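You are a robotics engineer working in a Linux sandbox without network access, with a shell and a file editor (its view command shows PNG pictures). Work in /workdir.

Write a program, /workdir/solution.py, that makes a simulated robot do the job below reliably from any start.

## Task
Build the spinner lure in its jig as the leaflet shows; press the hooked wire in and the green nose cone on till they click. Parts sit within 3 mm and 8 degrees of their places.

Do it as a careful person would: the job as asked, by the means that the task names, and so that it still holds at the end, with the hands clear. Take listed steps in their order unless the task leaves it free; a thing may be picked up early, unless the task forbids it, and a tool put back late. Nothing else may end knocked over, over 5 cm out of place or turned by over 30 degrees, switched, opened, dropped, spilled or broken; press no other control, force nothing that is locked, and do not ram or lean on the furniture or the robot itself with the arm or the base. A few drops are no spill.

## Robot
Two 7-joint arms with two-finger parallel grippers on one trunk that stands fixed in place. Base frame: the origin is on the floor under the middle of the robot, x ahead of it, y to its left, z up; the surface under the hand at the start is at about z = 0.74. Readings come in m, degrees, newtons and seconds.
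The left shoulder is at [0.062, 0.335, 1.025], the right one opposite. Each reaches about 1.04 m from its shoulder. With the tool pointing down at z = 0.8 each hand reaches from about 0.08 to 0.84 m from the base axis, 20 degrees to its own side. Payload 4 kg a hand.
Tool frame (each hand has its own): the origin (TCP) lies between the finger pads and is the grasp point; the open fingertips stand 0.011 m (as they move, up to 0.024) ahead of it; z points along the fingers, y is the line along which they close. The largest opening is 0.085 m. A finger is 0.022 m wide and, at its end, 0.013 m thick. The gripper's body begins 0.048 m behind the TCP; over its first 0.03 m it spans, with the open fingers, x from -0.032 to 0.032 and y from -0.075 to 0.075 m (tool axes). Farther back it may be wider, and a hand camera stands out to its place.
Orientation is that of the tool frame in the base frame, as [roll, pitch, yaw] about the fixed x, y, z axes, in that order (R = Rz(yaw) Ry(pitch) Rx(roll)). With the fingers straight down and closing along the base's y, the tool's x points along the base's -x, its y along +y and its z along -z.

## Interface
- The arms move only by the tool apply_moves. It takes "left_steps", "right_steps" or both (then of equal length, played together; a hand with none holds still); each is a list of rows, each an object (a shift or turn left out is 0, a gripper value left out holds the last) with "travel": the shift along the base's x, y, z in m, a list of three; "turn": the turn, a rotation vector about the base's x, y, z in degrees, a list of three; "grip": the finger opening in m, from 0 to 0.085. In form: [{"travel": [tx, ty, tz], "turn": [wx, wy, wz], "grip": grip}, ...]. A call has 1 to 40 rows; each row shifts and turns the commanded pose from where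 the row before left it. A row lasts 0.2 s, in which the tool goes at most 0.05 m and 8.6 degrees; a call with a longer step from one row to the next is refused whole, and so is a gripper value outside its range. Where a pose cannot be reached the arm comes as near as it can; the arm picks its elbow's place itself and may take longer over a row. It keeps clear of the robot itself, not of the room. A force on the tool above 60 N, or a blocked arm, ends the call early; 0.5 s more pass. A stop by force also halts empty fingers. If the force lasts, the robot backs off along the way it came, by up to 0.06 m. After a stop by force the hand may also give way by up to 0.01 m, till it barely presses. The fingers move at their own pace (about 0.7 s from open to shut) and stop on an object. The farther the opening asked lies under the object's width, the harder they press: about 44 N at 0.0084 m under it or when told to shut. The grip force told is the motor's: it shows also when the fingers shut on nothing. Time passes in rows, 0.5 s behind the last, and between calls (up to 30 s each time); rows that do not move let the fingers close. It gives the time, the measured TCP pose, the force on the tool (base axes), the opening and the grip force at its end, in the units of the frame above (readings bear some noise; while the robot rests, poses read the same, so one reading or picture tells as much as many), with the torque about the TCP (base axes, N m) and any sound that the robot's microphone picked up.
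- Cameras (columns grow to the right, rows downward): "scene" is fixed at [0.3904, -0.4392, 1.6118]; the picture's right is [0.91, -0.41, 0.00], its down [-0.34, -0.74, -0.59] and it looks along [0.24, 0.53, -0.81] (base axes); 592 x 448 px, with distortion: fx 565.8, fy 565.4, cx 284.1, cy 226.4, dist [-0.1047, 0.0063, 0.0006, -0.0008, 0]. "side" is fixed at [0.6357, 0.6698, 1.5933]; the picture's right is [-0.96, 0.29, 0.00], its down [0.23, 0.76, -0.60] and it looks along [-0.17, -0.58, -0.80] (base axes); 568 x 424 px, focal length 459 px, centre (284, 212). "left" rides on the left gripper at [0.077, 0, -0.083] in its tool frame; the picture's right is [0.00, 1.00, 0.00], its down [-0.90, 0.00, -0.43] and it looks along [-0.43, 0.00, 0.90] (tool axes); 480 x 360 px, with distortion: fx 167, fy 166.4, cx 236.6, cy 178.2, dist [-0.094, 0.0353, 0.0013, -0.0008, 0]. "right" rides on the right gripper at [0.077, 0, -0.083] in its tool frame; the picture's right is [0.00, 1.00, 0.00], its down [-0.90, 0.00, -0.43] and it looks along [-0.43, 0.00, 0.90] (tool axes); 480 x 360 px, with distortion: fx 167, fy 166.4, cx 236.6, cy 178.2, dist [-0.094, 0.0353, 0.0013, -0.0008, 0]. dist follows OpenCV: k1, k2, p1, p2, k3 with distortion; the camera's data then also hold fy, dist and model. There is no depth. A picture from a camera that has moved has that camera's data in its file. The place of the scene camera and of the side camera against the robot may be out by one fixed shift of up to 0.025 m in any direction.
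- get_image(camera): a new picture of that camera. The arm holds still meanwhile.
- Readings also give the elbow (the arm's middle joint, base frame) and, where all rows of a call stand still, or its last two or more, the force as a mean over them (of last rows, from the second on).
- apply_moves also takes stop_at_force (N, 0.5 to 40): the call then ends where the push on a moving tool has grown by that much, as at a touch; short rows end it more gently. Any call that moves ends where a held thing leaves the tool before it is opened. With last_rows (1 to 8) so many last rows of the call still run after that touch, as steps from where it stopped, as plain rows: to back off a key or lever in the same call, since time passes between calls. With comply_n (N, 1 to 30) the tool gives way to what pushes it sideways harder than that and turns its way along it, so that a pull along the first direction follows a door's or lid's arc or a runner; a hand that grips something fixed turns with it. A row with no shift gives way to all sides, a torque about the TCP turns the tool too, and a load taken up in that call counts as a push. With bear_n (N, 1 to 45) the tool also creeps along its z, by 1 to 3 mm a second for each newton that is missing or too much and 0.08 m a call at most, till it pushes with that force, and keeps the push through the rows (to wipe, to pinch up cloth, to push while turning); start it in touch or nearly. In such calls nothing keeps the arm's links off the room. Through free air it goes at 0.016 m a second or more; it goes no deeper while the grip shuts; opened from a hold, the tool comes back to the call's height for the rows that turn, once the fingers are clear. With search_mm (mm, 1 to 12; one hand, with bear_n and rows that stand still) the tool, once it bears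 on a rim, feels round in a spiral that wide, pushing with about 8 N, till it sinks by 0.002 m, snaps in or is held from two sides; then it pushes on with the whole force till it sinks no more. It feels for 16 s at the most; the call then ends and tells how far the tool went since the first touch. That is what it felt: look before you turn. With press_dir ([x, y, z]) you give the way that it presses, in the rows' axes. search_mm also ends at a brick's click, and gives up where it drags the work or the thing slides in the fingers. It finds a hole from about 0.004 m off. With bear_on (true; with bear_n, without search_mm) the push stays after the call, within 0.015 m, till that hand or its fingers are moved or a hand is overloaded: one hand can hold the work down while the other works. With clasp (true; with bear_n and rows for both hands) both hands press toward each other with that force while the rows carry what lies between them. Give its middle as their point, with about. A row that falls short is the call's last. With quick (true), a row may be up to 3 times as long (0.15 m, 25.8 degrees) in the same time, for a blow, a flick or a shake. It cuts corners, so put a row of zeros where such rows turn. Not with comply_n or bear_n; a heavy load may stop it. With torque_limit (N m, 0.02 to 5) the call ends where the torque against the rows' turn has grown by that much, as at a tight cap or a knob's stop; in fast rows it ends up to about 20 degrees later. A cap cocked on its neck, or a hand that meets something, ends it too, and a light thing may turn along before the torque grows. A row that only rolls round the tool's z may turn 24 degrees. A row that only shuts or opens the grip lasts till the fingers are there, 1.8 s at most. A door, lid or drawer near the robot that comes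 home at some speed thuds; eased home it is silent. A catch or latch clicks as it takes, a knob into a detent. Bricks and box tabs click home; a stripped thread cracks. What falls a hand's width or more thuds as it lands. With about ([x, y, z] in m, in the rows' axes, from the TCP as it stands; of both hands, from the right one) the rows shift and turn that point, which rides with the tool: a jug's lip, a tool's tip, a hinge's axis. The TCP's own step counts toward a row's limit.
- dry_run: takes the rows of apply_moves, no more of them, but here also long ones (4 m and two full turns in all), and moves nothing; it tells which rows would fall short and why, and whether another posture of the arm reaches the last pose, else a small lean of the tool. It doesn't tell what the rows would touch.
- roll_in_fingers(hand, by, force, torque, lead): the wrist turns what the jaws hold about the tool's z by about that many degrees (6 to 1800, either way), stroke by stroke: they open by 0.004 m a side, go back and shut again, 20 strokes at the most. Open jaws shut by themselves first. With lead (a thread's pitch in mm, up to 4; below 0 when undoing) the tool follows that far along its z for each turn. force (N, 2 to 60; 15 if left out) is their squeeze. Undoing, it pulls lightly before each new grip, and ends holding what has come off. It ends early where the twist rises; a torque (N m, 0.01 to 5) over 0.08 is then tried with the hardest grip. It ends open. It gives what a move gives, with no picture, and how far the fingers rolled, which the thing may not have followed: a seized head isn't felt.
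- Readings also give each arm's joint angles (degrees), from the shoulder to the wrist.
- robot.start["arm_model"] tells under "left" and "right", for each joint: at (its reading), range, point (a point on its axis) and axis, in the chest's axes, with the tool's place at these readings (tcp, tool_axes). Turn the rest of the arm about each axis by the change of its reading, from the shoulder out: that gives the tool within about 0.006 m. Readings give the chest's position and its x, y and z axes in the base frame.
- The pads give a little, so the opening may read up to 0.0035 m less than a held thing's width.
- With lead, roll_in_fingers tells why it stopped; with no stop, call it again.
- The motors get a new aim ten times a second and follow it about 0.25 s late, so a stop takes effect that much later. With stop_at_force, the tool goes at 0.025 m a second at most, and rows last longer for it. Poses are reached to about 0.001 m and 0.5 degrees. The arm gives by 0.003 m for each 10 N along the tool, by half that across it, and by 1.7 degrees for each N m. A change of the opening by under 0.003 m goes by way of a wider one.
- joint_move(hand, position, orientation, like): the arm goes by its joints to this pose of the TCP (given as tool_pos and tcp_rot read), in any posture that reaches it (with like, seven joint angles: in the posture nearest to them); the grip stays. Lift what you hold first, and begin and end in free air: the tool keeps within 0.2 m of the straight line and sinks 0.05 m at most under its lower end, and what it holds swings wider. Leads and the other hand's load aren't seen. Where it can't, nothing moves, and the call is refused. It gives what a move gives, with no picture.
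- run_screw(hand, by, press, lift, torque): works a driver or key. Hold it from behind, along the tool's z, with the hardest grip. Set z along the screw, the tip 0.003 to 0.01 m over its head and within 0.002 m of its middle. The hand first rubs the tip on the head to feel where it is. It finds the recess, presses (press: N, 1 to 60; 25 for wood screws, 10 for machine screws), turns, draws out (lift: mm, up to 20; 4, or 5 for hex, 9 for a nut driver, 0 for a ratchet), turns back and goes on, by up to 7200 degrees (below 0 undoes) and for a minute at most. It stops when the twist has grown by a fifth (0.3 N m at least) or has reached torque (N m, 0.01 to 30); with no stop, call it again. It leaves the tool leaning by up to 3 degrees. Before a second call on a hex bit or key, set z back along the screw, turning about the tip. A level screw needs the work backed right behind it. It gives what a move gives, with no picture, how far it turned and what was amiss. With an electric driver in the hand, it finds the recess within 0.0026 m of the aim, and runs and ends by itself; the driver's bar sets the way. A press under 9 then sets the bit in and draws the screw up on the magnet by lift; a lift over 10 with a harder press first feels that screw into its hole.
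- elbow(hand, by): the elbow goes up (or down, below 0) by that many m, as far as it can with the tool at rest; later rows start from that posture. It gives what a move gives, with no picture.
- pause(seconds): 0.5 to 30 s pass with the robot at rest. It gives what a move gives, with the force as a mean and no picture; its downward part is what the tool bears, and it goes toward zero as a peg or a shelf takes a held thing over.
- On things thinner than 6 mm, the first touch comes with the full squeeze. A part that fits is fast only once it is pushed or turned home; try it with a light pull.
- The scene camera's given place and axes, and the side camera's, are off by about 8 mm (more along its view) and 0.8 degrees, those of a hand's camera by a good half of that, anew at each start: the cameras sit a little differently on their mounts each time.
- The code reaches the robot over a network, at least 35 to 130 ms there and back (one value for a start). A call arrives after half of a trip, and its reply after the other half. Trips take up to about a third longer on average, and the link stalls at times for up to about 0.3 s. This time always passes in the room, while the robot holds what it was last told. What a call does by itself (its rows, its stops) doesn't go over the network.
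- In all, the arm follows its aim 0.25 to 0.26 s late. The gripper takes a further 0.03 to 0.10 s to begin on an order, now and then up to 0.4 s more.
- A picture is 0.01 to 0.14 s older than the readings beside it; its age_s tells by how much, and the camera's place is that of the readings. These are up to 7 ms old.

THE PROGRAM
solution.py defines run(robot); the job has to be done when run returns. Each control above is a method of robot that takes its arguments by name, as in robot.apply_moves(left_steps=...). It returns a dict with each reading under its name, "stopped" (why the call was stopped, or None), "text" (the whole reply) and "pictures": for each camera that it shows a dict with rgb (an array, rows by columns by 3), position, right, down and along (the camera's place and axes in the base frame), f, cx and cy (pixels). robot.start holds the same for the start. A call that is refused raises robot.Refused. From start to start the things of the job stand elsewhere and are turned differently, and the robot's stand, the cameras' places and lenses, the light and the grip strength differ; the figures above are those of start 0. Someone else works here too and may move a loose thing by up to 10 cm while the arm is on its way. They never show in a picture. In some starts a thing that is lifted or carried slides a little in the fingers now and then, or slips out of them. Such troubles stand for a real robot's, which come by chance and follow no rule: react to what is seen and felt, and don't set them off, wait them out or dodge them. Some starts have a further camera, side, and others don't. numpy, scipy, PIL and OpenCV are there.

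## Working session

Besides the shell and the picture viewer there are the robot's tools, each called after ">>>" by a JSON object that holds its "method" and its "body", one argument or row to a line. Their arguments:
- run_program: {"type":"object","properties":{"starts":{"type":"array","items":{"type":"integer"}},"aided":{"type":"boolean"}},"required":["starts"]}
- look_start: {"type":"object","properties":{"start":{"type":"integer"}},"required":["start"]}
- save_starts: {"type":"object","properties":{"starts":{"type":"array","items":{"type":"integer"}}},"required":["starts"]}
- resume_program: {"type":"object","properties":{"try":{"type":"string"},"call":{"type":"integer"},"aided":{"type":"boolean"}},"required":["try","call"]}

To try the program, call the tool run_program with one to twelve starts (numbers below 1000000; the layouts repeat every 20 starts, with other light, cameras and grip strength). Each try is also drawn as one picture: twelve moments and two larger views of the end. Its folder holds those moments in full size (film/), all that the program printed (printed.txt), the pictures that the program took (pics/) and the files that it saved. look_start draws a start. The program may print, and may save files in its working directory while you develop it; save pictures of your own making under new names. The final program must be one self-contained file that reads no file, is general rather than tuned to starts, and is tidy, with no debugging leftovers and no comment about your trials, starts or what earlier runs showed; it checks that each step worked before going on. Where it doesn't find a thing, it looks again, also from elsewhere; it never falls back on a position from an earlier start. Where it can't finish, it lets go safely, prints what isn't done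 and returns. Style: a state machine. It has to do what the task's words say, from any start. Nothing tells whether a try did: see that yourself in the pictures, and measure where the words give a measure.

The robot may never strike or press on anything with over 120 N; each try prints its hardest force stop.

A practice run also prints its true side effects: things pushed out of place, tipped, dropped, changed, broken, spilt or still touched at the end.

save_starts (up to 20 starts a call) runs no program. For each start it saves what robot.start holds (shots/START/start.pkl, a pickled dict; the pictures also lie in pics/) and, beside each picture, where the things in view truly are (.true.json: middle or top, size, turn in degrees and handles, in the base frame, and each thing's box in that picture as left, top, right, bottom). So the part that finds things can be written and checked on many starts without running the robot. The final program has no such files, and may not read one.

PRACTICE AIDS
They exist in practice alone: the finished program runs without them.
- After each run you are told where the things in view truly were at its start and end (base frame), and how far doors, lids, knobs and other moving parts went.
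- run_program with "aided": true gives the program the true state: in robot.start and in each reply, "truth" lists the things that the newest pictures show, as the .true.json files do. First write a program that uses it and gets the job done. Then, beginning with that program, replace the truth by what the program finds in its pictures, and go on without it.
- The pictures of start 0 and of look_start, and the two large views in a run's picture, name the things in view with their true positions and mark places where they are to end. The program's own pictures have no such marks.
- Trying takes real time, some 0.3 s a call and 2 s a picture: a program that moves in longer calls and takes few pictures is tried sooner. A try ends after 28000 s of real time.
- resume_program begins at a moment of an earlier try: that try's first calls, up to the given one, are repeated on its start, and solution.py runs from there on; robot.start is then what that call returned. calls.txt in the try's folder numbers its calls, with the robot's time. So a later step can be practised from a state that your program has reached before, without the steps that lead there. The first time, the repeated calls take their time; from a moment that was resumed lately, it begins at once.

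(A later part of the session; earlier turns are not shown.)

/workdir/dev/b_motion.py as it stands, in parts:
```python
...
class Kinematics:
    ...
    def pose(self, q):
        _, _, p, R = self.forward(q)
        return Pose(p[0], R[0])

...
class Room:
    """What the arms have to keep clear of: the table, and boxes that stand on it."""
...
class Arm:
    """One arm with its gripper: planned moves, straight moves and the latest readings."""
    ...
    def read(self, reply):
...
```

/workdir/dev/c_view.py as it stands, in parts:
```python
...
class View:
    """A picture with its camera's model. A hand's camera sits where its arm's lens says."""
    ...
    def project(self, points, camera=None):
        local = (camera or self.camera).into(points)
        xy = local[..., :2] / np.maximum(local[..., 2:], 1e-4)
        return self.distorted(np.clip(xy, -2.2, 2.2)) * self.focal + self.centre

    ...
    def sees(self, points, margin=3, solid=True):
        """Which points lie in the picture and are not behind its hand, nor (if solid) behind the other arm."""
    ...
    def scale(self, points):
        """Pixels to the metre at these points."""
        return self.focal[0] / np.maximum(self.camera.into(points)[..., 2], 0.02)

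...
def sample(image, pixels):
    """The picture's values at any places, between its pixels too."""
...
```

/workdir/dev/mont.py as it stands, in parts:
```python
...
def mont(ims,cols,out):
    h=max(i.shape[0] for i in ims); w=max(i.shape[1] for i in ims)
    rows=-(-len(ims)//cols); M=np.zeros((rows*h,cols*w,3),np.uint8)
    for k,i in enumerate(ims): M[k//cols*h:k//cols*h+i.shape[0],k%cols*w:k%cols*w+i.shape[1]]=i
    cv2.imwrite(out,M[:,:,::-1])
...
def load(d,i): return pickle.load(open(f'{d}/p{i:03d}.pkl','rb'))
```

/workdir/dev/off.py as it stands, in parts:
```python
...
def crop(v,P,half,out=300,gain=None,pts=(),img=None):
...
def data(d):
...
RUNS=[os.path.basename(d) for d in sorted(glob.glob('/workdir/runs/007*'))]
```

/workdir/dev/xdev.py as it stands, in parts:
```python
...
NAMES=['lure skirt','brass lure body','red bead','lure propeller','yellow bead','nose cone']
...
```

```bash
cd /workdir/dev; cat xdev.py off.py e5.py e6.py e7.py e4.py; ls ../runs ../v | head -100
```

```text
import pickle, os, time as _time
np.set_printoptions(precision=4, suppress=True, linewidth=200)
class Spy:
    "records calls, pictures and truth"
    def __init__(s, robot, verbose=False):
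        s._r = robot; s.start = robot.start; s.Refused = robot.Refused; s.truth = {}; s.n = 0; s.verbose = verbose; s.tag=''
        s._t(robot.start); s.last = robot.start; s.wall={}
    def _t(s, o):
        for t in o.get('truth', []) or []: s.truth[t['name']] = t
    def __getattr__(s, name):
        f = getattr(s._r, name)
        def g(**k):
            t0=_time.time(); o = f(**k); s._t(o); w=s.wall.setdefault(name,[0,0]); w[0]+=1; w[1]+=_time.time()-t0
            if 'left_tool_pos' in o: s.last = o
            if name == 'get_image':
                p = dict(o['pictures'][k['camera']]); p['cam'] = k['camera']; p['tag'] = s.tag
                p['read'] = {a: v for a, v in s.last.items() if a not in ('pictures', 'arm_model', 'text', 'truth')}
                p['truth'] = dict(s.truth)
                pickle.dump(p, open('p%03d.pkl' % s.n, 'wb')); s.n += 1
            return o
        return g
def setup(robot):
    spy = Spy(robot); room = Room(0.74)
    L, R = Arm(spy, 'left', room), Arm(spy, 'right', room); L.other, R.other = R, L
    return spy, room, L, R
def truth_room(spy, room):
    T = spy.truth
    if 'lure leaflet' in T:
        t = T['lure leaflet']; f = level(t['yaw'] + 90); b = np.array([*t['centre'][:2], 0.74]) - f * 0.0965
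        Rl = turn(UP, t['yaw'] + 90) @ turn(EY, 28)
        room.put('leaflet', Pose(b + Rl @ [0.1, 0, 0.15], Rl), [0.2, 0.44, 0.32])
    t = T['lure jig']; room.put('jig', Pose(t['centre'], turn(UP, t['yaw'])), t['size'])
    t = T['lure parts board']; b = Pose([*t['centre'][:2], 0.7445], turn(UP, t['yaw'])); room.put('board', b, [.32,.22,.009])
    room.put('holder', b @ Pose([-.105,.055,.02]), [.05,.025,.04])
def eye_pose(target, dist, heading, tilt, off=0):
    R = leaning(heading, tilt)
    d = R @ LENS.R @ np.array([0, -np.sin(np.radians(off)), np.cos(np.radians(off))])
    return Pose(np.array(target) - d * dist - R @ LENS.p, R)
def log(*a):
    with open('log.txt','a') as f: print(*a,file=f)
def best_view(a,target,dist,headings,tilts,off=5):
    C=[]
    for hd in headings:
        for t in tilts:
            P=eye_pose(target,dist,hd,t,off); q,c=a.posture(P,near=a.q,margin=0.012)
            if q is not None: C.append((c,hd,t,P,q))
    if not C: log('no view',target,headings,tilts); return None
    c,hd,t,P,q=min(C,key=lambda z:z[0]); a.go(P,q); log(a.side,a.robot.tag,hd,t,'%.1f'%c,np.round(q),a.reply['time']); return a.look()
def truth_wire(t):
    s=level(t['yaw']); d=level(t['yaw']-90)*np.sin(np.radians(t['tilt']))+UP*np.cos(np.radians(t['tilt']))
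    R=frame(d,s); return Pose(np.array(t['centre'])-R@[.011,0,.027],R)
def wire_error(W,t):
    return '%s dir %.1f tilt %.1f roll %.0f'%(np.round((W.out([.011,0,.027])-t['centre'])*1000,1),(heading_of(W.x)-t['yaw']+180)%360-180,angle(W.z,UP)-t['tilt'],np.degrees(np.arcsin(W.x[2])))
def truth_board(T):
    t=T['lure parts board']; return Pose([*t['centre'][:2],.749],turn(UP,t['yaw']+90))
NAMES=['lure skirt','brass lure body','red bead','lure propeller','yellow bead','nose cone']
def truth_balls(T,skip=()):
    B=[]
    for n in NAMES:
        if n in skip or n not in T: continue
        t=T[n]; c=np.array(t['centre'])
        if 'prop' in n: B+=[[*(c+level(t['yaw'])*u),.0075] for u in (-.021,-.01,0,.01,.021)]
        else: B+=[[*(c+UP*u),t['size'][0]/2] for u in np.array([-1,1])*max(0,t['size'][2]-t['size'][0])/2]
    return np.array(B)
def state(a,what):
    r=a.reply; log('%-14s t %.1f'%(what,r['time']),a.side[0],'p',np.round(a.pose.p*1000,1),'aim-p',np.round((a.aim.p-a.pose.p)*1000,1),'F',a.force,'T',r[a.side+'_wrist_torque'],'gap %.1f'%(a.gap*1000),r[a.side+'_grasp_force'],r['stopped'] or '',{k:v for k,v in r.items() if not k.startswith(('left','right','chest')) and k not in('text','time','stopped','truth','pictures')} or '')
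def prelude(robot):
    spy, room, L, R = setup(robot)
    spy.tag='start'; VL,VR=[L.look()],[R.look()]
    truth_room(spy, room); room.put('parts',Pose([.5,.1,.74]),[.7,.8,.07])
    B = np.array(spy.truth['lure parts board']['centre']); B[2]=0.745
    spy.tag='rcal'
    if L.pose.p[1]<B[1]+0.2: L.go(Pose([0.38,B[1]+0.25,1.08],L.pose.R))
    VR+=[best_view(R,B+[0,-.13,0],.24,[150,120],[15,5],10),best_view(R,B+[0,-.10,0],.22,[90,75],[50,45],10),best_view(R,B+[0,-.15,0],.22,[30,45,60],[25,15],10)]
    R.go(Pose([0.36,B[1]-0.62,0.98],leaning(70,20)))
    truth_room(spy, room)
    spy.tag='survey'
    for dy in (0.13,0.0,-0.15): VL.append(best_view(L,B+[0,dy,0],.26,[-90,-80,-100],[25,20],18))
    VL+=[best_view(L,B+[0,-.08,0],.26,[-20,-30],[45,35,25,15],10),best_view(L,B+[0,.08,0],.24,[30,10,-10],[10,0,20],15)]
    VL,VR=[v for v in VL if v],[v for v in VR if v]
    calibrate(R,VR,truth_board(spy.truth)); top,_,_=calibrate(L,VL,truth_board(spy.truth))
    return spy,room,L,R,VL,Ground(top,.74)
def resumed(robot,run):
    s=pickle.load(open('/workdir/runs/007_start22/start.pkl','rb')) if not os.path.exists('/workdir/runs/%s/start.pkl'%run) else pickle.load(open('/workdir/runs/%s/start.pkl'%run,'rb'))
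    log([k for k in robot.start])
    r=robot.pause(seconds=.5); st=dict(s); st.update(r); st['truth']=s['truth']+list(r.get('truth') or []); robot.start=st
    spy,room,L,R=setup(robot); C=pickle.load(open('/workdir/runs/%s/lens.pkl'%run,'rb')); pickle.dump(C,open('lens.pkl','wb'))
    L.lens,R.lens=Pose(*C['left']),Pose(*C['right']); L.look(); R.look()
    truth_room(spy, room); room.put('parts',Pose([.5,.1,.74]),[.7,.8,.07])
    return spy,room,L,R
BYNAME=dict(zip(NAMES,PARTS))
def truth_part(T,n):
    t=T[n]; c=np.array(t['centre'])
    if n=='nose cone' and t['tilt']<10: c=c-.003*UP
    return c
def part_error(P,T,n):
    return '%s tilt %.0f/%d'%(np.round((P.p-truth_part(T,n))*1000,1),angle(P.z,UP),T[n]['tilt'])
import pickle,glob,os,sys,time; sys.path.insert(0,"/workdir/dev")
from mont import mont
import mont as M
for f in sorted(glob.glob('/workdir/dev/[a-w]_*.py'))+['/workdir/dev/xdev.py']: exec(compile(open(f).read(),f,'exec'))
class FakeArm:
    def __init__(s,side): s.side=side; s.lens=LENS; s.other=s; s.oth=None
    def covered(s): return s.oth
def read_pose(r,o): return Pose(r[o+'_tool_pos'],Rotation.from_euler('xyz',r[o+'_tcp_rot'],degrees=True).as_matrix())
def views(d,idx=None,arms=None):
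    d=glob.glob('/workdir/runs/'+d+'*')[0]
    arms=arms or {s:FakeArm(s) for s in ('left','right')}; out=[]
    fs=sorted(glob.glob(d+'/p[0-9]*.pkl'))
    for i,f in enumerate(fs):
        if idx is not None and i not in idx: continue
        p=pickle.load(open(f,'rb')); a=arms.get(p['cam'])
        if a is not None:
            r=p['read']; a.pose=Pose(r[a.side+'_tool_pos'],Rotation.from_euler('xyz',r[a.side+'_tcp_rot'],degrees=True).as_matrix()); a.gap=r[a.side+'_finger_gap']
            o='left' if a.side=='right' else 'right'; hb=hand_balls(r[o+'_finger_gap']); a.oth=np.column_stack([read_pose(r,o).out(hb[:,:3]),hb[:,3]])
        v=View(p,a); v.tag=p['tag']; v.truth=p['truth']; v.cam=p['cam']; v.read=p['read']; v.i=i; v.age=p.get('age_s'); out.append(v)
    return out
def crop(v,P,half,out=300,gain=None,pts=(),img=None):
    "half in metres round P"
    uv=v.project(np.array(P,float)); hp=half*v.focal[0]/max(v.camera.into(np.array(P,float))[2],0.02)
    s=out/(2*hp); A=np.array([[s,0,out/2-s*uv[0]],[0,s,out/2-s*uv[1]]])
    im=cv2.warpAffine(v.rgb if img is None else img,A,(out,out),flags=cv2.INTER_CUBIC)
    if gain is None: gain=150/max(np.percentile(v.rgb.max(-1),70),30)
    im=np.ascontiguousarray(np.clip(im*gain,0,255).astype(np.uint8))
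    if im.ndim==2: im=np.dstack([im]*3).copy()
    for k,Q in enumerate(pts):
        Q=np.atleast_2d(Q); q=v.project(Q) if Q.shape[1]==3 else Q
        for a in q*s+A[:,2]:
            if np.all(np.abs(a)<1e4): cv2.circle(im,(int(a[0]*16),int(a[1]*16)),12,[(255,0,255),(0,255,255),(0,255,0),(255,255,0)][k%4],-1,cv2.LINE_AA,4)
    return im
def data(d):
    "views of a run, with lenses calibrated on the board (cached)"
    V=views(d); p=glob.glob('/workdir/runs/'+d+'*')[0]+'/lens.pkl'
    if os.path.exists(p): C=pickle.load(open(p,'rb'))
    else:
        C={}; t=V[-1].truth['lure parts board']
        for s in ('left','right'):
            W=[v for v in V if v.cam==s and v.tag in('start','rcal','survey')]
            top,mad,x=calibrate(W[0].arm,W,Pose([*t['centre'][:2],.749],turn(UP,t['yaw']+90)))
            C[s]=(W[0].arm.lens.p,W[0].arm.lens.R); print(d,s,'mad %.3f'%mad,np.round(x[:3]*1000,1),np.round(x[4:7]*1000,1),np.round(np.degrees(x[7:10]),2),'%.2f'%x[10])
        pickle.dump(C,open(p,'wb'))
    for v in V:
        if v.arm: v.arm.lens=Pose(*C[v.cam])
    return V
RUNS=[os.path.basename(d) for d in sorted(glob.glob('/workdir/runs/007*'))]
def handover_plan(L,R,grip,place):
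    best=(np.inf,); keep=L.q,R.q,L.gap,R.gap
    n=unit(grip.p*[1,1,0]-grip.z*[1,1,0]); n=np.array([0,np.sign(-grip.z[1]),0])
    for hd in (-90,-65,-115):
        for slant in (45,35,55):
            d=bearing(hd,slant); up=unit(UP-d*d[2])
            W=Pose(place,frame(d,np.cross(up*n[1],d)))
            L.q,R.q=keep[:2]; L.gap=.012
            ql,cl=L.posture(W@grip)
            if ql is None: continue
            L.q=ql
            for sx in (1,-1):
                take=Pose([0,0,WIRE_TIP-.006],frame(-UP,sx*EX))
                qr,cr=R.posture((W@take).moved(d*.045),0.0,gap=.025)
                if qr is not None and cl+cr<best[0]: best=(cl+cr,W,take,ql,qr,hd,slant,sx)
    L.q,R.q,L.gap,R.gap=keep
    return best
def run(robot):
    spy,room,L,R,VL,G=prelude(robot); T=spy.truth
    W,sc=find_wire(VL[1:],G); log('wire',sc,wire_error(W,T['hooked wire']))
    spy.tag='wire'; views=[]
    pts=W.out([[0,0,WIRE_TIP],[0,0,0],[BEND,0,WIRE_FOOT],[2*BEND,0,0]]); h=heading_of(W.z)
    for side in (90,-90):
        v=L.look_from(pts,[pts[:3].mean(0)+.17*bearing(h+side+dh,sl) for sl in (35,22) for dh in (0,-30,30)])
        log('view',v is not None,np.round(L.q))
        if v: views.append(v)
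    W,sc=fit_wire(views+VL[1:],W,.003,2,8); log('wire',sc,wire_error(W,T['hooked wire']))
    J=np.array(T['lure jig']['centre']); J[2]=.792; place=J+[0,.09,.075]
    g=reachable(L,wire_grasps(room,W,truth_balls(T)),lambda g:handover_plan(L,R,W.inv()@g.pose,place)[0]*.5)
    log('grasp',W.into(g.pose.p),g.opening,g.cost,np.round(g.q))
    L.grip(g.opening); L.go(g.above,g.q); spy.tag='above'; L.look()
    L.line(g.pose.moved(.012*UP)); L.settle(g.pose.moved(.012*UP)); state(L,'near')
    L.shift(-.012*UP,stop_at_force=3); state(L,'down'); spy.tag='down'; L.look()
    L.grip(0); state(L,'shut'); L.look()
    grip=W.inv()@L.pose
    L.shift(.05*UP); state(L,'lifted'); spy.tag='lifted'; v=L.look()
    W,sc=fit_wire([v],L.pose@grip.inv(),.002,2,10); log('in hand',sc,wire_error(W,spy.truth['hooked wire']),(grip@L.pose.inv()@W).p)
    grip=W.inv()@L.pose; L.load=balls_at(grip.inv(),WIRE_BALLS[::3])
    c,Wh,take,ql,qr,*rest=handover_plan(L,R,grip,place); log('handover',c,rest,np.round(ql),np.round(qr))
    L.go(Wh@grip,ql); R.grip(.025); R.go((Wh@take).moved(Wh.z*.045),qr)
    spy.tag='offer'; vs=[L.look(),R.look()]
    W,sc=fit_wire(vs,L.pose@grip.inv(),.002,2,10); log('offer',sc,wire_error(W,spy.truth['hooked wire']),(grip@L.pose.inv()@W).p)
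    R.line((W@take).moved(W.z*.03)); R.settle((W@take).moved(W.z*.03)); R.shift(-W.z*.03,stop_at_force=5); state(R,'round'); R.settle(W@take); 
    R.grip(0); state(R,'shut'); state(L,'');L.read(R.reply); state(L,'')
    L.grip(g.opening+.01); L.load=np.zeros((0,4)); L.shift(-L.pose.z*.045); R.read(L.reply); state(R,'free')
    take=W.inv()@R.pose
    spy.tag='taken'; vs=[L.look(),R.look()]
    W,sc=fit_wire(vs,R.pose@take.inv(),.002,2,6); log('taken',sc,wire_error(W,spy.truth['hooked wire']),(R.pose.inv()@W).p,np.round(Rotation.from_matrix((take@R.pose.inv()@W).R).as_rotvec(degrees=True),1))
    take=W.inv()@R.pose; R.load=balls_at(take.inv(),WIRE_BALLS[::3])
    L.shift(-L.pose.z*.05+[0,.08,0]); L.grip(.085)
    Wi=Pose(J+[0,BEND,-WIRE_FOOT+.015],frame(UP,-EY))
    R.go(Wi@take); R.settle(Wi@take); log(np.round(R.q))
    pts=np.vstack([Wi.out([[0,0,.05],[0,0,0],[2*BEND,0,0]]),J])
    spy.tag='over'; v=L.look_from(pts,[J+[0,0,.03]+.16*bearing(hd,sl) for sl in (55,45) for hd in (160,140,20,40,120)]); log(v is not None,np.round(L.q))
    vs=[R.look()]+([v] if v else [])
    W,sc=fit_wire(vs,R.pose@take.inv(),.002,1,4); log('over',sc,wire_error(W,spy.truth['hooked wire']),Wi.into(W.p),np.round(turn_between(Wi.R,W.R),1))
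    take=W.inv()@R.pose; R.settle(Wi@take)
    for k in range(30):
        st=R.shift(-.002*UP,stop_at_force=20); state(R,'in %d'%k)
        if st or 'click' in R.reply['text']: log(R.reply['text'][:600].split('time')[0])
        if R.force[2]>28: break
    spy.tag='in'; L.look(); log(spy.truth['hooked wire'])
    for k in range(6):
        st=R.shift(.001*UP); state(R,'pull %d'%k)
        if R.force[2]<-5: break
    R.grip(.02); state(R,'open'); R.load=np.zeros((0,4)); R.shift(.06*UP); L.look(); R.look(); log(spy.truth['hooked wire'],J)
KINDS={'lure skirt':(.026,.027,.009),'brass lure body':(.028,.019,.012),'red bead':(.015,.018,.0075),'lure propeller':(.014,.011,.007),'yellow bead':(.013,.016,.0065),'nose cone':(.027,.015,.007)}
def part_grasps(room,point,width,headings,others,own):
    out=[]
    for hd in headings:
        axes=leaning(hd,38)
        for spare in (.016,.011,.007):
            gaps=np.linspace(width,width+spare,3)
            for m in np.arange(.008,.0019,-.0005):
                pose=Pose(point-axes@[-.011+m,0,tip_reach(width)-m],axes)
                if ground_room(room,pose,gaps)>.8*MM:
                    free=min(hand_room(pose,gaps,others),.004)
                    out.append(Grasp(pose,width+spare,width,8*np.clip(1-m/.004,0,1)**2+6*(1-free/.004)**2+120*(.016-spare))); break
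    return out
def run(robot):
    spy,room,L,R=resumed(robot,'008_start22'); T=spy.truth
    w=T['hooked wire']; A=np.array(w['centre'])-level(w['yaw'])*.011; log(w); tip=.9305; seat=.7555+.0675
    room.put('wire',Pose([*A[:2],.85]),[.012,.012,.165])
    R.grip(.085); L.shift([0,.08,.05])
    pts=np.array([[*A[:2],z] for z in (.82,.96)])
    spy.tag='side'; v=R.look_from(pts,[np.array([*A[:2],.89])+.17*bearing(hd,sl) for sl in (65,55) for hd in (-130,-110,-150)]); log(np.round(R.q),R.lens.p)
    for n in NAMES:
        h,wd,gz=KINDS[n]; t=T[n]; base=np.array([*t['centre'][:2],.749 if t['foot_top_z'][0]>.745 else .74])
        keyed=n in('lure propeller','nose cone')
        hs=range(-150,91,15) if not keyed else [t['yaw'],t['yaw']+180]
        g=reachable(L,part_grasps(room,base+gz*UP,wd,hs,truth_balls(T,[n]),None))
        log('\n',n,g.pose.into(base+gz*UP),heading_of(g.pose.z),g.cost,np.round(g.q))
        L.grip(g.opening); L.go(g.above,g.q); spy.tag=n+':above'; L.look()
        L.line(g.pose.moved(.012*UP)); L.settle(g.pose.moved(.012*UP))
        L.shift(-.012*UP,stop_at_force=3); state(L,'down'); spy.tag=n+':down'; L.look()
        L.grip(0); state(L,'shut'); held=L.pose.inv()@Pose(base,turn(UP,heading_of(g.pose.z)))
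        L.shift(.05*UP); spy.tag=n+':lifted'; L.look(); log(T[n],'believed',(L.pose@held).p)
        L.load=np.array([[*held.out([0,0,h/2]),h/2]])
        P=Pose([*A[:2],tip+.015],turn(UP,-90 if keyed else -60)); 
        L.go(P.moved(.01*UP)@held.inv()); L.settle(P@held.inv()); spy.tag=n+':over'; L.look(); R.look(); log(T[n],A,np.round(L.q))
        L.shift(-.012*UP,stop_at_force=3)
        for k in range(8 if n!='nose cone' else 24):
            L.shift(-.0015*UP,stop_at_force=10); state(L,'%.1f'%((L.pose@held).p[2]*1000))
            if L.force[2]>18: break
        if n!='nose cone':
            while (L.pose@held).p[2]>seat-.004:
                st=L.shift(-.01*UP,stop_at_force=4); state(L,'%.1f'%((L.pose@held).p[2]*1000))
                if st: break
        spy.tag=n+':seated'; R.look(); log(T[n])
        L.grip(g.opening); state(L,'open'); L.load=np.zeros((0,4))
        L.shift(-level(heading_of(L.pose.z))*.03+.012*UP); spy.tag=n+':left'; L.look(); L.shift(-level(heading_of(L.pose.z))*.03+.04*UP); R.look(); log(T[n],T['lure jig']); seat=T[n]['foot_top_z'][1]
    spy.tag='end'
    for hd in (180,140,40): L.look_from(pts,[np.array([*A[:2],.88])+.15*bearing(hd+d,sl) for sl in (75,65,55) for d in (0,-20,20)])
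def run(robot):
    spy,room,L,R=resumed(robot,'008_start22'); T=spy.truth
    A=np.array([.408,-.253,0]); room.put('wire',Pose([*A[:2],.85]),[.03,.06,.2])
    L.grip(.085); L.shift([0,.1,.05]); spy.tag='end'
    for a,hs in ((R,(-90,-60,-120,-150,-30)),(L,(90,60,30,120,150))):
        for hd in hs:
            for z in (.86,.91):
                done=False
                for sl in (90,80,70,60):
                    for off in (-20,-10,0,-30,10):
                        tilt=sl+25.5+off
                        axes=leaning(hd+180,tilt); P=Pose(A+z*UP+.14*bearing(hd,sl)-axes@a.lens.p,axes)
                        q,c=a.posture(P,.008,a.q)
                        if q is not None:
                            try: a.go(P,q); a.look(); log(a.side,hd,z,sl,off); done=True
                            except Trouble as e: log(e)
                            break
                    if done: break
        if a is R: R.go(Pose([0.36,-0.56,0.98],leaning(70,20)))
def run(robot):
    spy, room, L, R = setup(robot)
    pickle.dump(robot.start,open('start.pkl','wb'))
    spy.tag='start'; L.look(); R.look()
    truth_room(spy, room)
    B = np.array(spy.truth['lure parts board']['centre']); B[2]=0.745
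    spy.tag='rcal'
    if L.pose.p[1]<B[1]+0.2: L.go(Pose([0.38,B[1]+0.25,1.08],L.pose.R))
    truth_room(spy, room)
    best_view(R,B+[0,-.13,0],.24,[150,120],[15,5],10)
    best_view(R,B+[0,-.10,0],.22,[90,75],[50,45],10)
    best_view(R,B+[0,-.15,0],.22,[30,45,60],[25,15],10)
    R.go(Pose([0.36,B[1]-0.62,0.98],leaning(70,20)))
    truth_room(spy, room)
    spy.tag='survey'
    for dy in (0.13,0.0,-0.15):
        best_view(L,B+[0,dy,0],.26,[-90,-80,-100],[25,20],18)
    best_view(L,B+[0,-.08,0],.26,[-20,-30],[45,35,25,15],10)
    best_view(L,B+[0,.08,0],.24,[30,10,-10],[10,0,20],15)
    for n in ['hooked wire','lure skirt','brass lure body','red bead','lure propeller','yellow bead','nose cone']:
        c=np.array(spy.truth[n]['centre']); spy.tag=n
        v=best_view(L,c,.155,range(-120,61,20),[37],-5)
        v=best_view(L,c,.14,range(-120,61,20),[0,5,-5],0)
    log(spy.wall)
../runs:
002_start10
003_start10
004_start10
005_start10
005_start17
006_start11
006_start5
006_start8
006_start9
007_start20
007_start22
007_start23
007_start25
007_start27
007_start28
007_start29
007_start31
007_start34
007_start36
007_start38
007_start39
008_start22
008_start25
008_start39
009_start22
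010_start22

../v:
a.png
b.png
c.png
m0.png
m12.png
m16.png
m4.png
m8.png
```

View /workdir/start0/pics/000_scene.png

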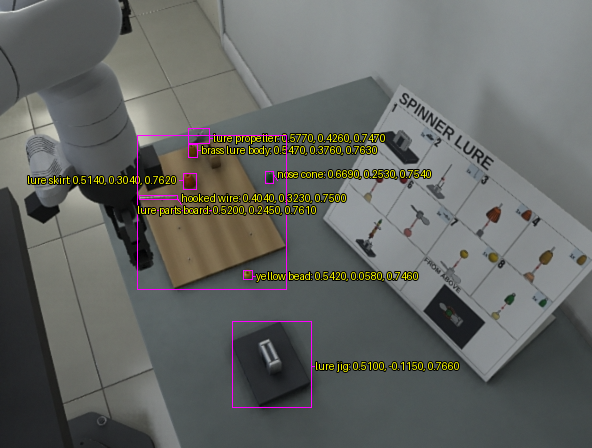

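```bash
cd /workdir/dev; cat mont.py; ls ../shots/0 ../shots/0/pics; cat ../shots/0/pics/*scene*.true.json | head -c 3500; python3 - <<'E'
exec(open('off.py').read())
V=data('007_start20')
print([(v.i,v.cam,v.tag) for v in V])
E
```

```text
import sys,pickle,cv2,numpy as np
def mont(ims,cols,out):
    h=max(i.shape[0] for i in ims); w=max(i.shape[1] for i in ims)
    rows=-(-len(ims)//cols); M=np.zeros((rows*h,cols*w,3),np.uint8)
    for k,i in enumerate(ims): M[k//cols*h:k//cols*h+i.shape[0],k%cols*w:k%cols*w+i.shape[1]]=i
    cv2.imwrite(out,M[:,:,::-1])
def project(p,P):
    P=np.atleast_2d(P)-p['position']; z=P@p['along']; x=P@p['right']/z; y=P@p['down']/z
    k1,k2,p1,p2,k3=p.get('dist',np.zeros(5)); r=x*x+y*y; g=1+r*(k1+r*(k2+r*k3))
    return np.stack([p['f']*(x*g+2*p1*x*y+p2*(r+2*x*x))+p['cx'],p.get('fy',p['f'])*(y*g+p1*(r+2*y*y)+2*p2*x*y)+p['cy']],-1)
def crop(p,uv,half,out=400,gain=1):
    s=out/(2*half); M=np.array([[s,0,out/2-s*uv[0]],[0,s,out/2-s*uv[1]]])
    return np.clip(cv2.warpAffine(p['rgb'],M,(out,out),flags=cv2.INTER_CUBIC)*float(gain),0,255).astype(np.uint8)
def load(d,i): return pickle.load(open(f'{d}/p{i:03d}.pkl','rb'))
../shots/0:
pics
start.pkl

../shots/0/pics:
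000_left.json
000_left.png
000_left.true.json
000_right.json
000_right.png
000_right.true.json
000_scene.json
000_scene.png
000_scene.true.json
000_side.json
000_side.png
000_side.true.json
{"time_s": 0.0, "things": [{"name": "lure skirt", "centre": [0.514, 0.304, 0.762], "size": [0.027, 0.027, 0.026], "yaw": -109.0, "tilt": 0, "foot_top_z": [0.749, 0.775], "box": [183, 173, 196, 189]}, {"name": "brass lure body", "centre": [0.547, 0.376, 0.763], "size": [0.019, 0.019, 0.028], "yaw": 143.0, "tilt": 0, "foot_top_z": [0.749, 0.777], "box": [188, 144, 197, 157]}, {"name": "red bead", "centre": [0.463, 0.43, 0.747], "size": [0.018, 0.018, 0.015], "yaw": 51.0, "tilt": 180, "foot_top_z": [0.74, 0.755]}, {"name": "lure propeller", "centre": [0.577, 0.426, 0.747], "size": [0.056, 0.014, 0.014], "yaw": -157.0, "tilt": 0, "foot_top_z": [0.74, 0.754], "box": [188, 128, 209, 143]}, {"name": "yellow bead", "centre": [0.542, 0.058, 0.746], "size": [0.016, 0.016, 0.013], "yaw": -83.0, "tilt": 0, "foot_top_z": [0.74, 0.753], "box": [243, 270, 252, 279]}, {"name": "hooked wire", "centre": [0.404, 0.323, 0.75], "size": [0.034, 0.012, 0.175], "yaw": 66.0, "tilt": 84, "foot_top_z": [0.734, 0.766], "box": [139, 195, 177, 199]}, {"name": "nose cone", "centre": [0.669, 0.253, 0.754], "size": [0.015, 0.015, 0.027], "yaw": -156.0, "tilt": 0, "foot_top_z": [0.74, 0.767], "box": [265, 171, 273, 183]}, {"name": "lure jig", "centre": [0.51, -0.115, 0.766], "size": [0.12, 0.09, 0.052], "yaw": -90.0, "tilt": 0, "foot_top_z": [0.74, 0.792], "box": [232, 321, 311, 407]}, {"name": "lure parts board", "centre": [0.52, 0.245, 0.761], "size": [0.32, 0.22, 0.043], "yaw": -90.0, "tilt": 0, "foot_top_z": [0.74, 0.783], "box": [137, 135, 286, 289]}]}[(0, 'left', 'start'), (1, 'right', 'start'), (2, 'right', 'rcal'),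 (3, 'right', 'rcal'), (4, 'right', 'rcal'), (5, 'left', 'survey'), (6, 'left', 'survey'), (7, 'left', 'survey'), (8, 'left', 'survey'), (9, 'left', 'survey'), (10, 'left', 'hooked wire'), (11, 'left', 'hooked wire'), (12, 'left', 'lure skirt'), (13, 'left', 'lure skirt'), (14, 'left', 'brass lure body'), (15, 'left', 'brass lure body'), (16, 'left', 'red bead'), (17, 'left', 'red bead'), (18, 'left', 'lure propeller'), (19, 'left', 'lure propeller'), (20, 'left', 'yellow bead'), (21, 'left', 'yellow bead'), (22, 'left', 'nose cone'), (23, 'left', 'nose cone')]
```

```bash
cd /workdir/dev; python3 - <<'E'
exec(open('off.py').read())
V=data('007_start20')
mont([np.clip(v.rgb*1.3,0,255).astype(np.uint8) for v in V[:12]],4,'../v/a.png')
E
```

```text
(no output)
```

View /workdir/v/a.png

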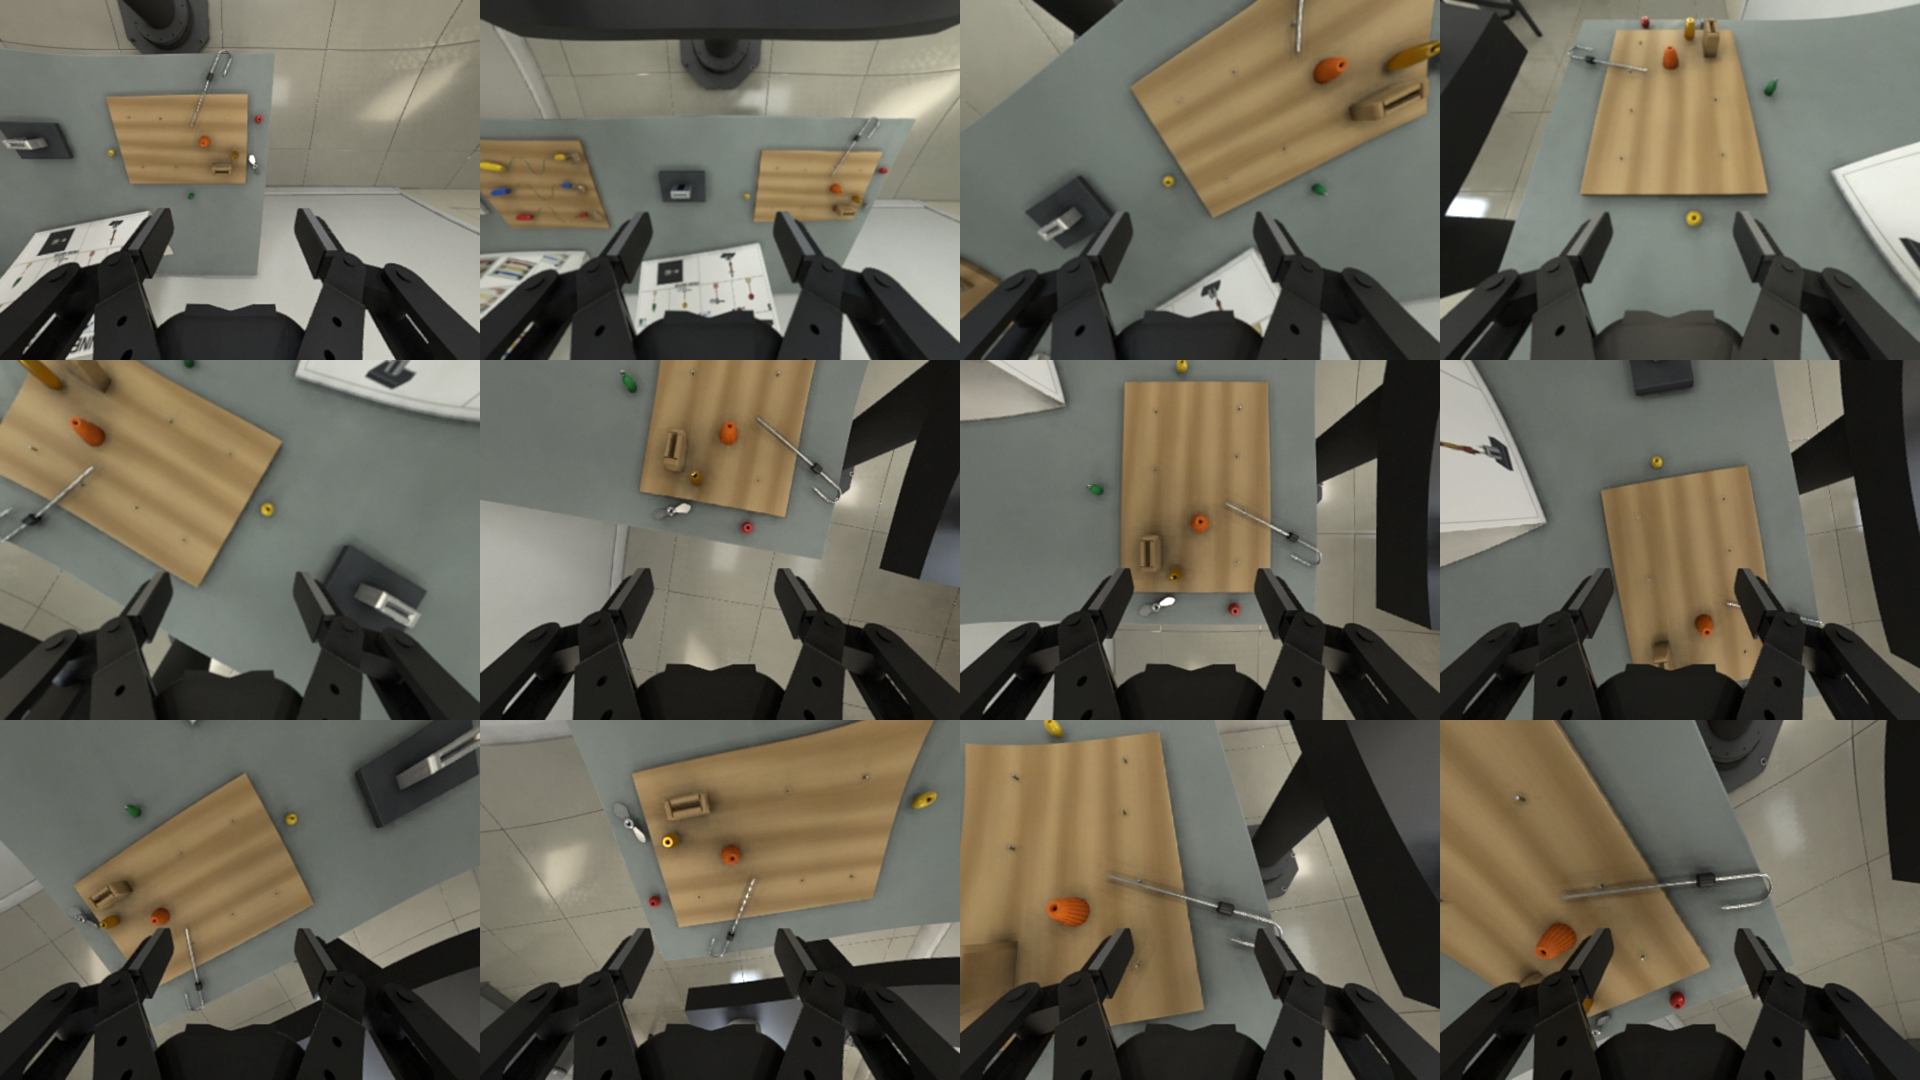

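```bash
cd /workdir/dev; python3 - <<'E'
exec(open('off.py').read())
ims=[]
for n in ['red bead','yellow bead','brass lure body','nose cone']:
  for k in (0,1):
    for r in RUNS:
        V=[v for v in data(r) if v.tag==n]
        if len(V)>k: ims.append(crop(V[k],V[k].truth[n]['centre'],.02,150))
        else: ims.append(np.zeros((150,150,3),np.uint8))
mont(ims,12,'../v/a.png')
E
```

```text
(no output)
```

View /workdir/v/a.png

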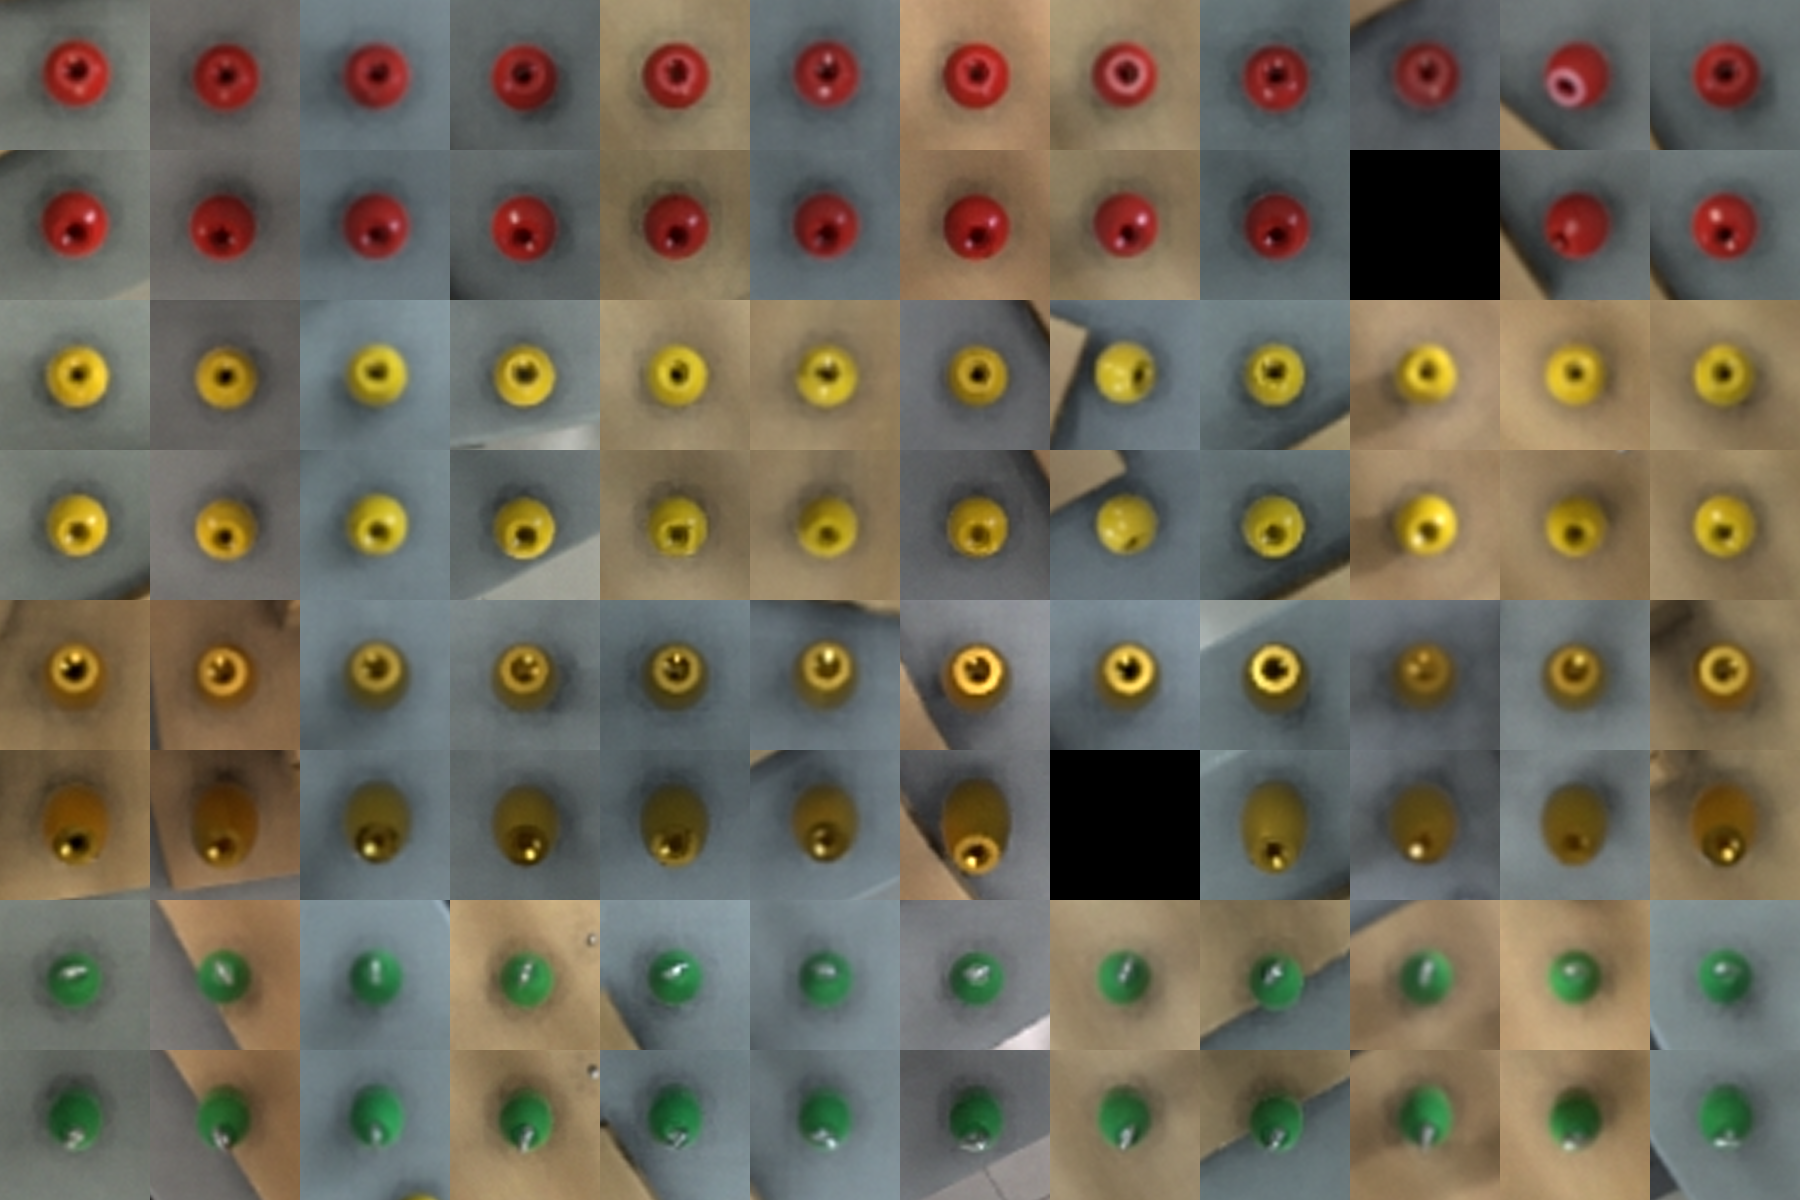

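```bash
cd /workdir/dev; cat >> off.py <<'E'
import json
def shot(n):
    s=pickle.load(open('/workdir/shots/%d/start.pkl'%n,'rb')); T={}
    for f in glob.glob('/workdir/shots/%d/pics/*.true.json'%n):
        for t in json.load(open(f))['things']: T[t['name']]=t
    class Rb: start=s
    room=Room(.74); L,R=Arm(Rb,'left',room),Arm(Rb,'right',room); L.other,R.other=R,L
    L.view,R.view=View(s['pictures']['left'],L),View(s['pictures']['right'],R)
    return s,T,room,L,R
E
python3 - <<'E'
exec(open('off.py').read())
ims=[]
x,y=np.meshgrid(np.arange(1.1,0.1,-.004),np.arange(.8,-1.0,-.004),indexing='ij'); G=np.stack([x,y,0*x+.749],-1)
for n in range(20):
    s,T,room,L,R=shot(n)
    print(n,np.round(L.pose.p,2),np.round(R.pose.p,2),T['lure jig']['centre'][:2],T['lure parts board']['centre'][:2],T.get('lure leaflet',{}).get('centre'),T.get('lure leaflet',{}).get('yaw'),[k for k in T if k not in NAMES and not k.startswith('lure') and k!='hooked wire'])
    tot=0;c=0
    for v in (L.view,R.view):
        w=(v.sees(G,3)*(v.scale(G)/500)**2)[...,None]; tot=tot+w*sample(v.rgb,v.project(G)); c=c+w
    ims.append(np.clip(tot/(c+1e-6)*1.3,0,255).astype(np.uint8))
mont(ims,4,'../v/a.png')
E
```

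```text
0 [0.47 0.41 1.09] [ 0.38 -0.01  1.06] [0.51, -0.115] [0.52, 0.245] None None []
1 [0.46 0.42 1.02] [ 0.38 -0.    1.06] [0.36, -0.165] [0.332, 0.212] [0.709, -0.085, 0.873] -93.0 []
2 [0.52 0.35 1.01] [ 0.53 -0.11  1.01] [0.41, -0.265] [0.374, 0.058] [0.715, -0.009, 0.873] -88.0 []
3 [0.42 0.18 1.08] [ 0.51 -0.18  1.  ] [0.51, -0.265] [0.529, 0.093] [0.825, -0.134, 0.873] -89.0 []
4 [0.44 0.31 1.06] [ 0.45 -0.07  1.09] [0.41, -0.165] [0.42, 0.195] [0.798, 0.029, 0.873] -87.0 []
5 [0.55 0.44 0.99] [ 0.45 -0.08  1.08] [0.41, -0.165] [0.42, 0.195] [0.738, 0.035, 0.873] -78.0 []
6 [0.53 0.34 1.  ] [ 0.45 -0.11  1.07] [0.51, -0.215] [0.52, 0.145] None None []
7 [0.42 0.35 1.09] [ 0.45 -0.09  1.05] [0.51, -0.165] [0.52, 0.195] [0.802, -0.103, 0.873] -86.0 []
8 [0.47 0.61 1.06] [0.38 0.   1.03] [0.46, -0.115] [0.47, 0.245] [0.76, -0.021, 0.873] -86.0 []
9 [0.51 0.19 1.02] [ 0.51 -0.2   1.04] [0.41, -0.315] [0.42, 0.045] [0.77, -0.14, 0.873] -90.0 []
10 [0.42 0.18 1.08] [ 0.53 -0.11  1.  ] [0.51, -0.215] [0.52, 0.145] [0.851, -0.034, 0.873] -104.0 []
11 [0.49 0.24 1.02] [ 0.5 -0.2  1. ] [0.41, -0.215] [0.42, 0.145] [0.758, 0.029, 0.873] -79.0 ['red beaded hook', 'blue beaded hook', 'yellow beaded hook']
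12 [0.48 0.26 1.05] [ 0.49 -0.23  1.06] [0.36, -0.265] [0.356, 0.07] [0.705, -0.032, 0.873] -76.0 []
13 [0.41 0.57 1.09] [0.38 0.   1.01] [0.36, -0.165] [0.37, 0.195] [0.729, -0.065, 0.873] -84.0 []
14 [0.47 0.27 1.04] [ 0.44 -0.14  1.08] [0.41, -0.265] [0.42, 0.095] [0.684, -0.051, 0.873] -90.0 []
15 [0.51 0.18 1.03] [ 0.51 -0.18  0.99] [0.36, -0.265] [0.33, 0.104] [0.647, -0.096, 0.873] -88.0 []
16 [0.51 0.33 1.06] [ 0.5  -0.34  0.98] [0.36, -0.215] [0.37, 0.145] [0.698, 0.081, 0.873] -75.0 ['red beaded hook', 'blue beaded hook', 'red rig braid', 'yellow beaded hook', 'rig parts board', 'blue rig braid']
17 [0.48 0.25 0.99] [ 0.49 -0.24  1.02] [0.51, -0.315] [0.552, 0.057] [0.848, -0.067, 0.873] -80.0 []
18 [0.53 0.11 1.  ] [ 0.41 -0.21  1.08] [0.51, -0.315] [0.459, 0.038] None None []
19 [0.5  0.22 1.02] [ 0.52 -0.17  1.03] [0.41, -0.215] [0.42, 0.145] [0.765, -0.04, 0.873] -95.0 ['red beaded hook']
```

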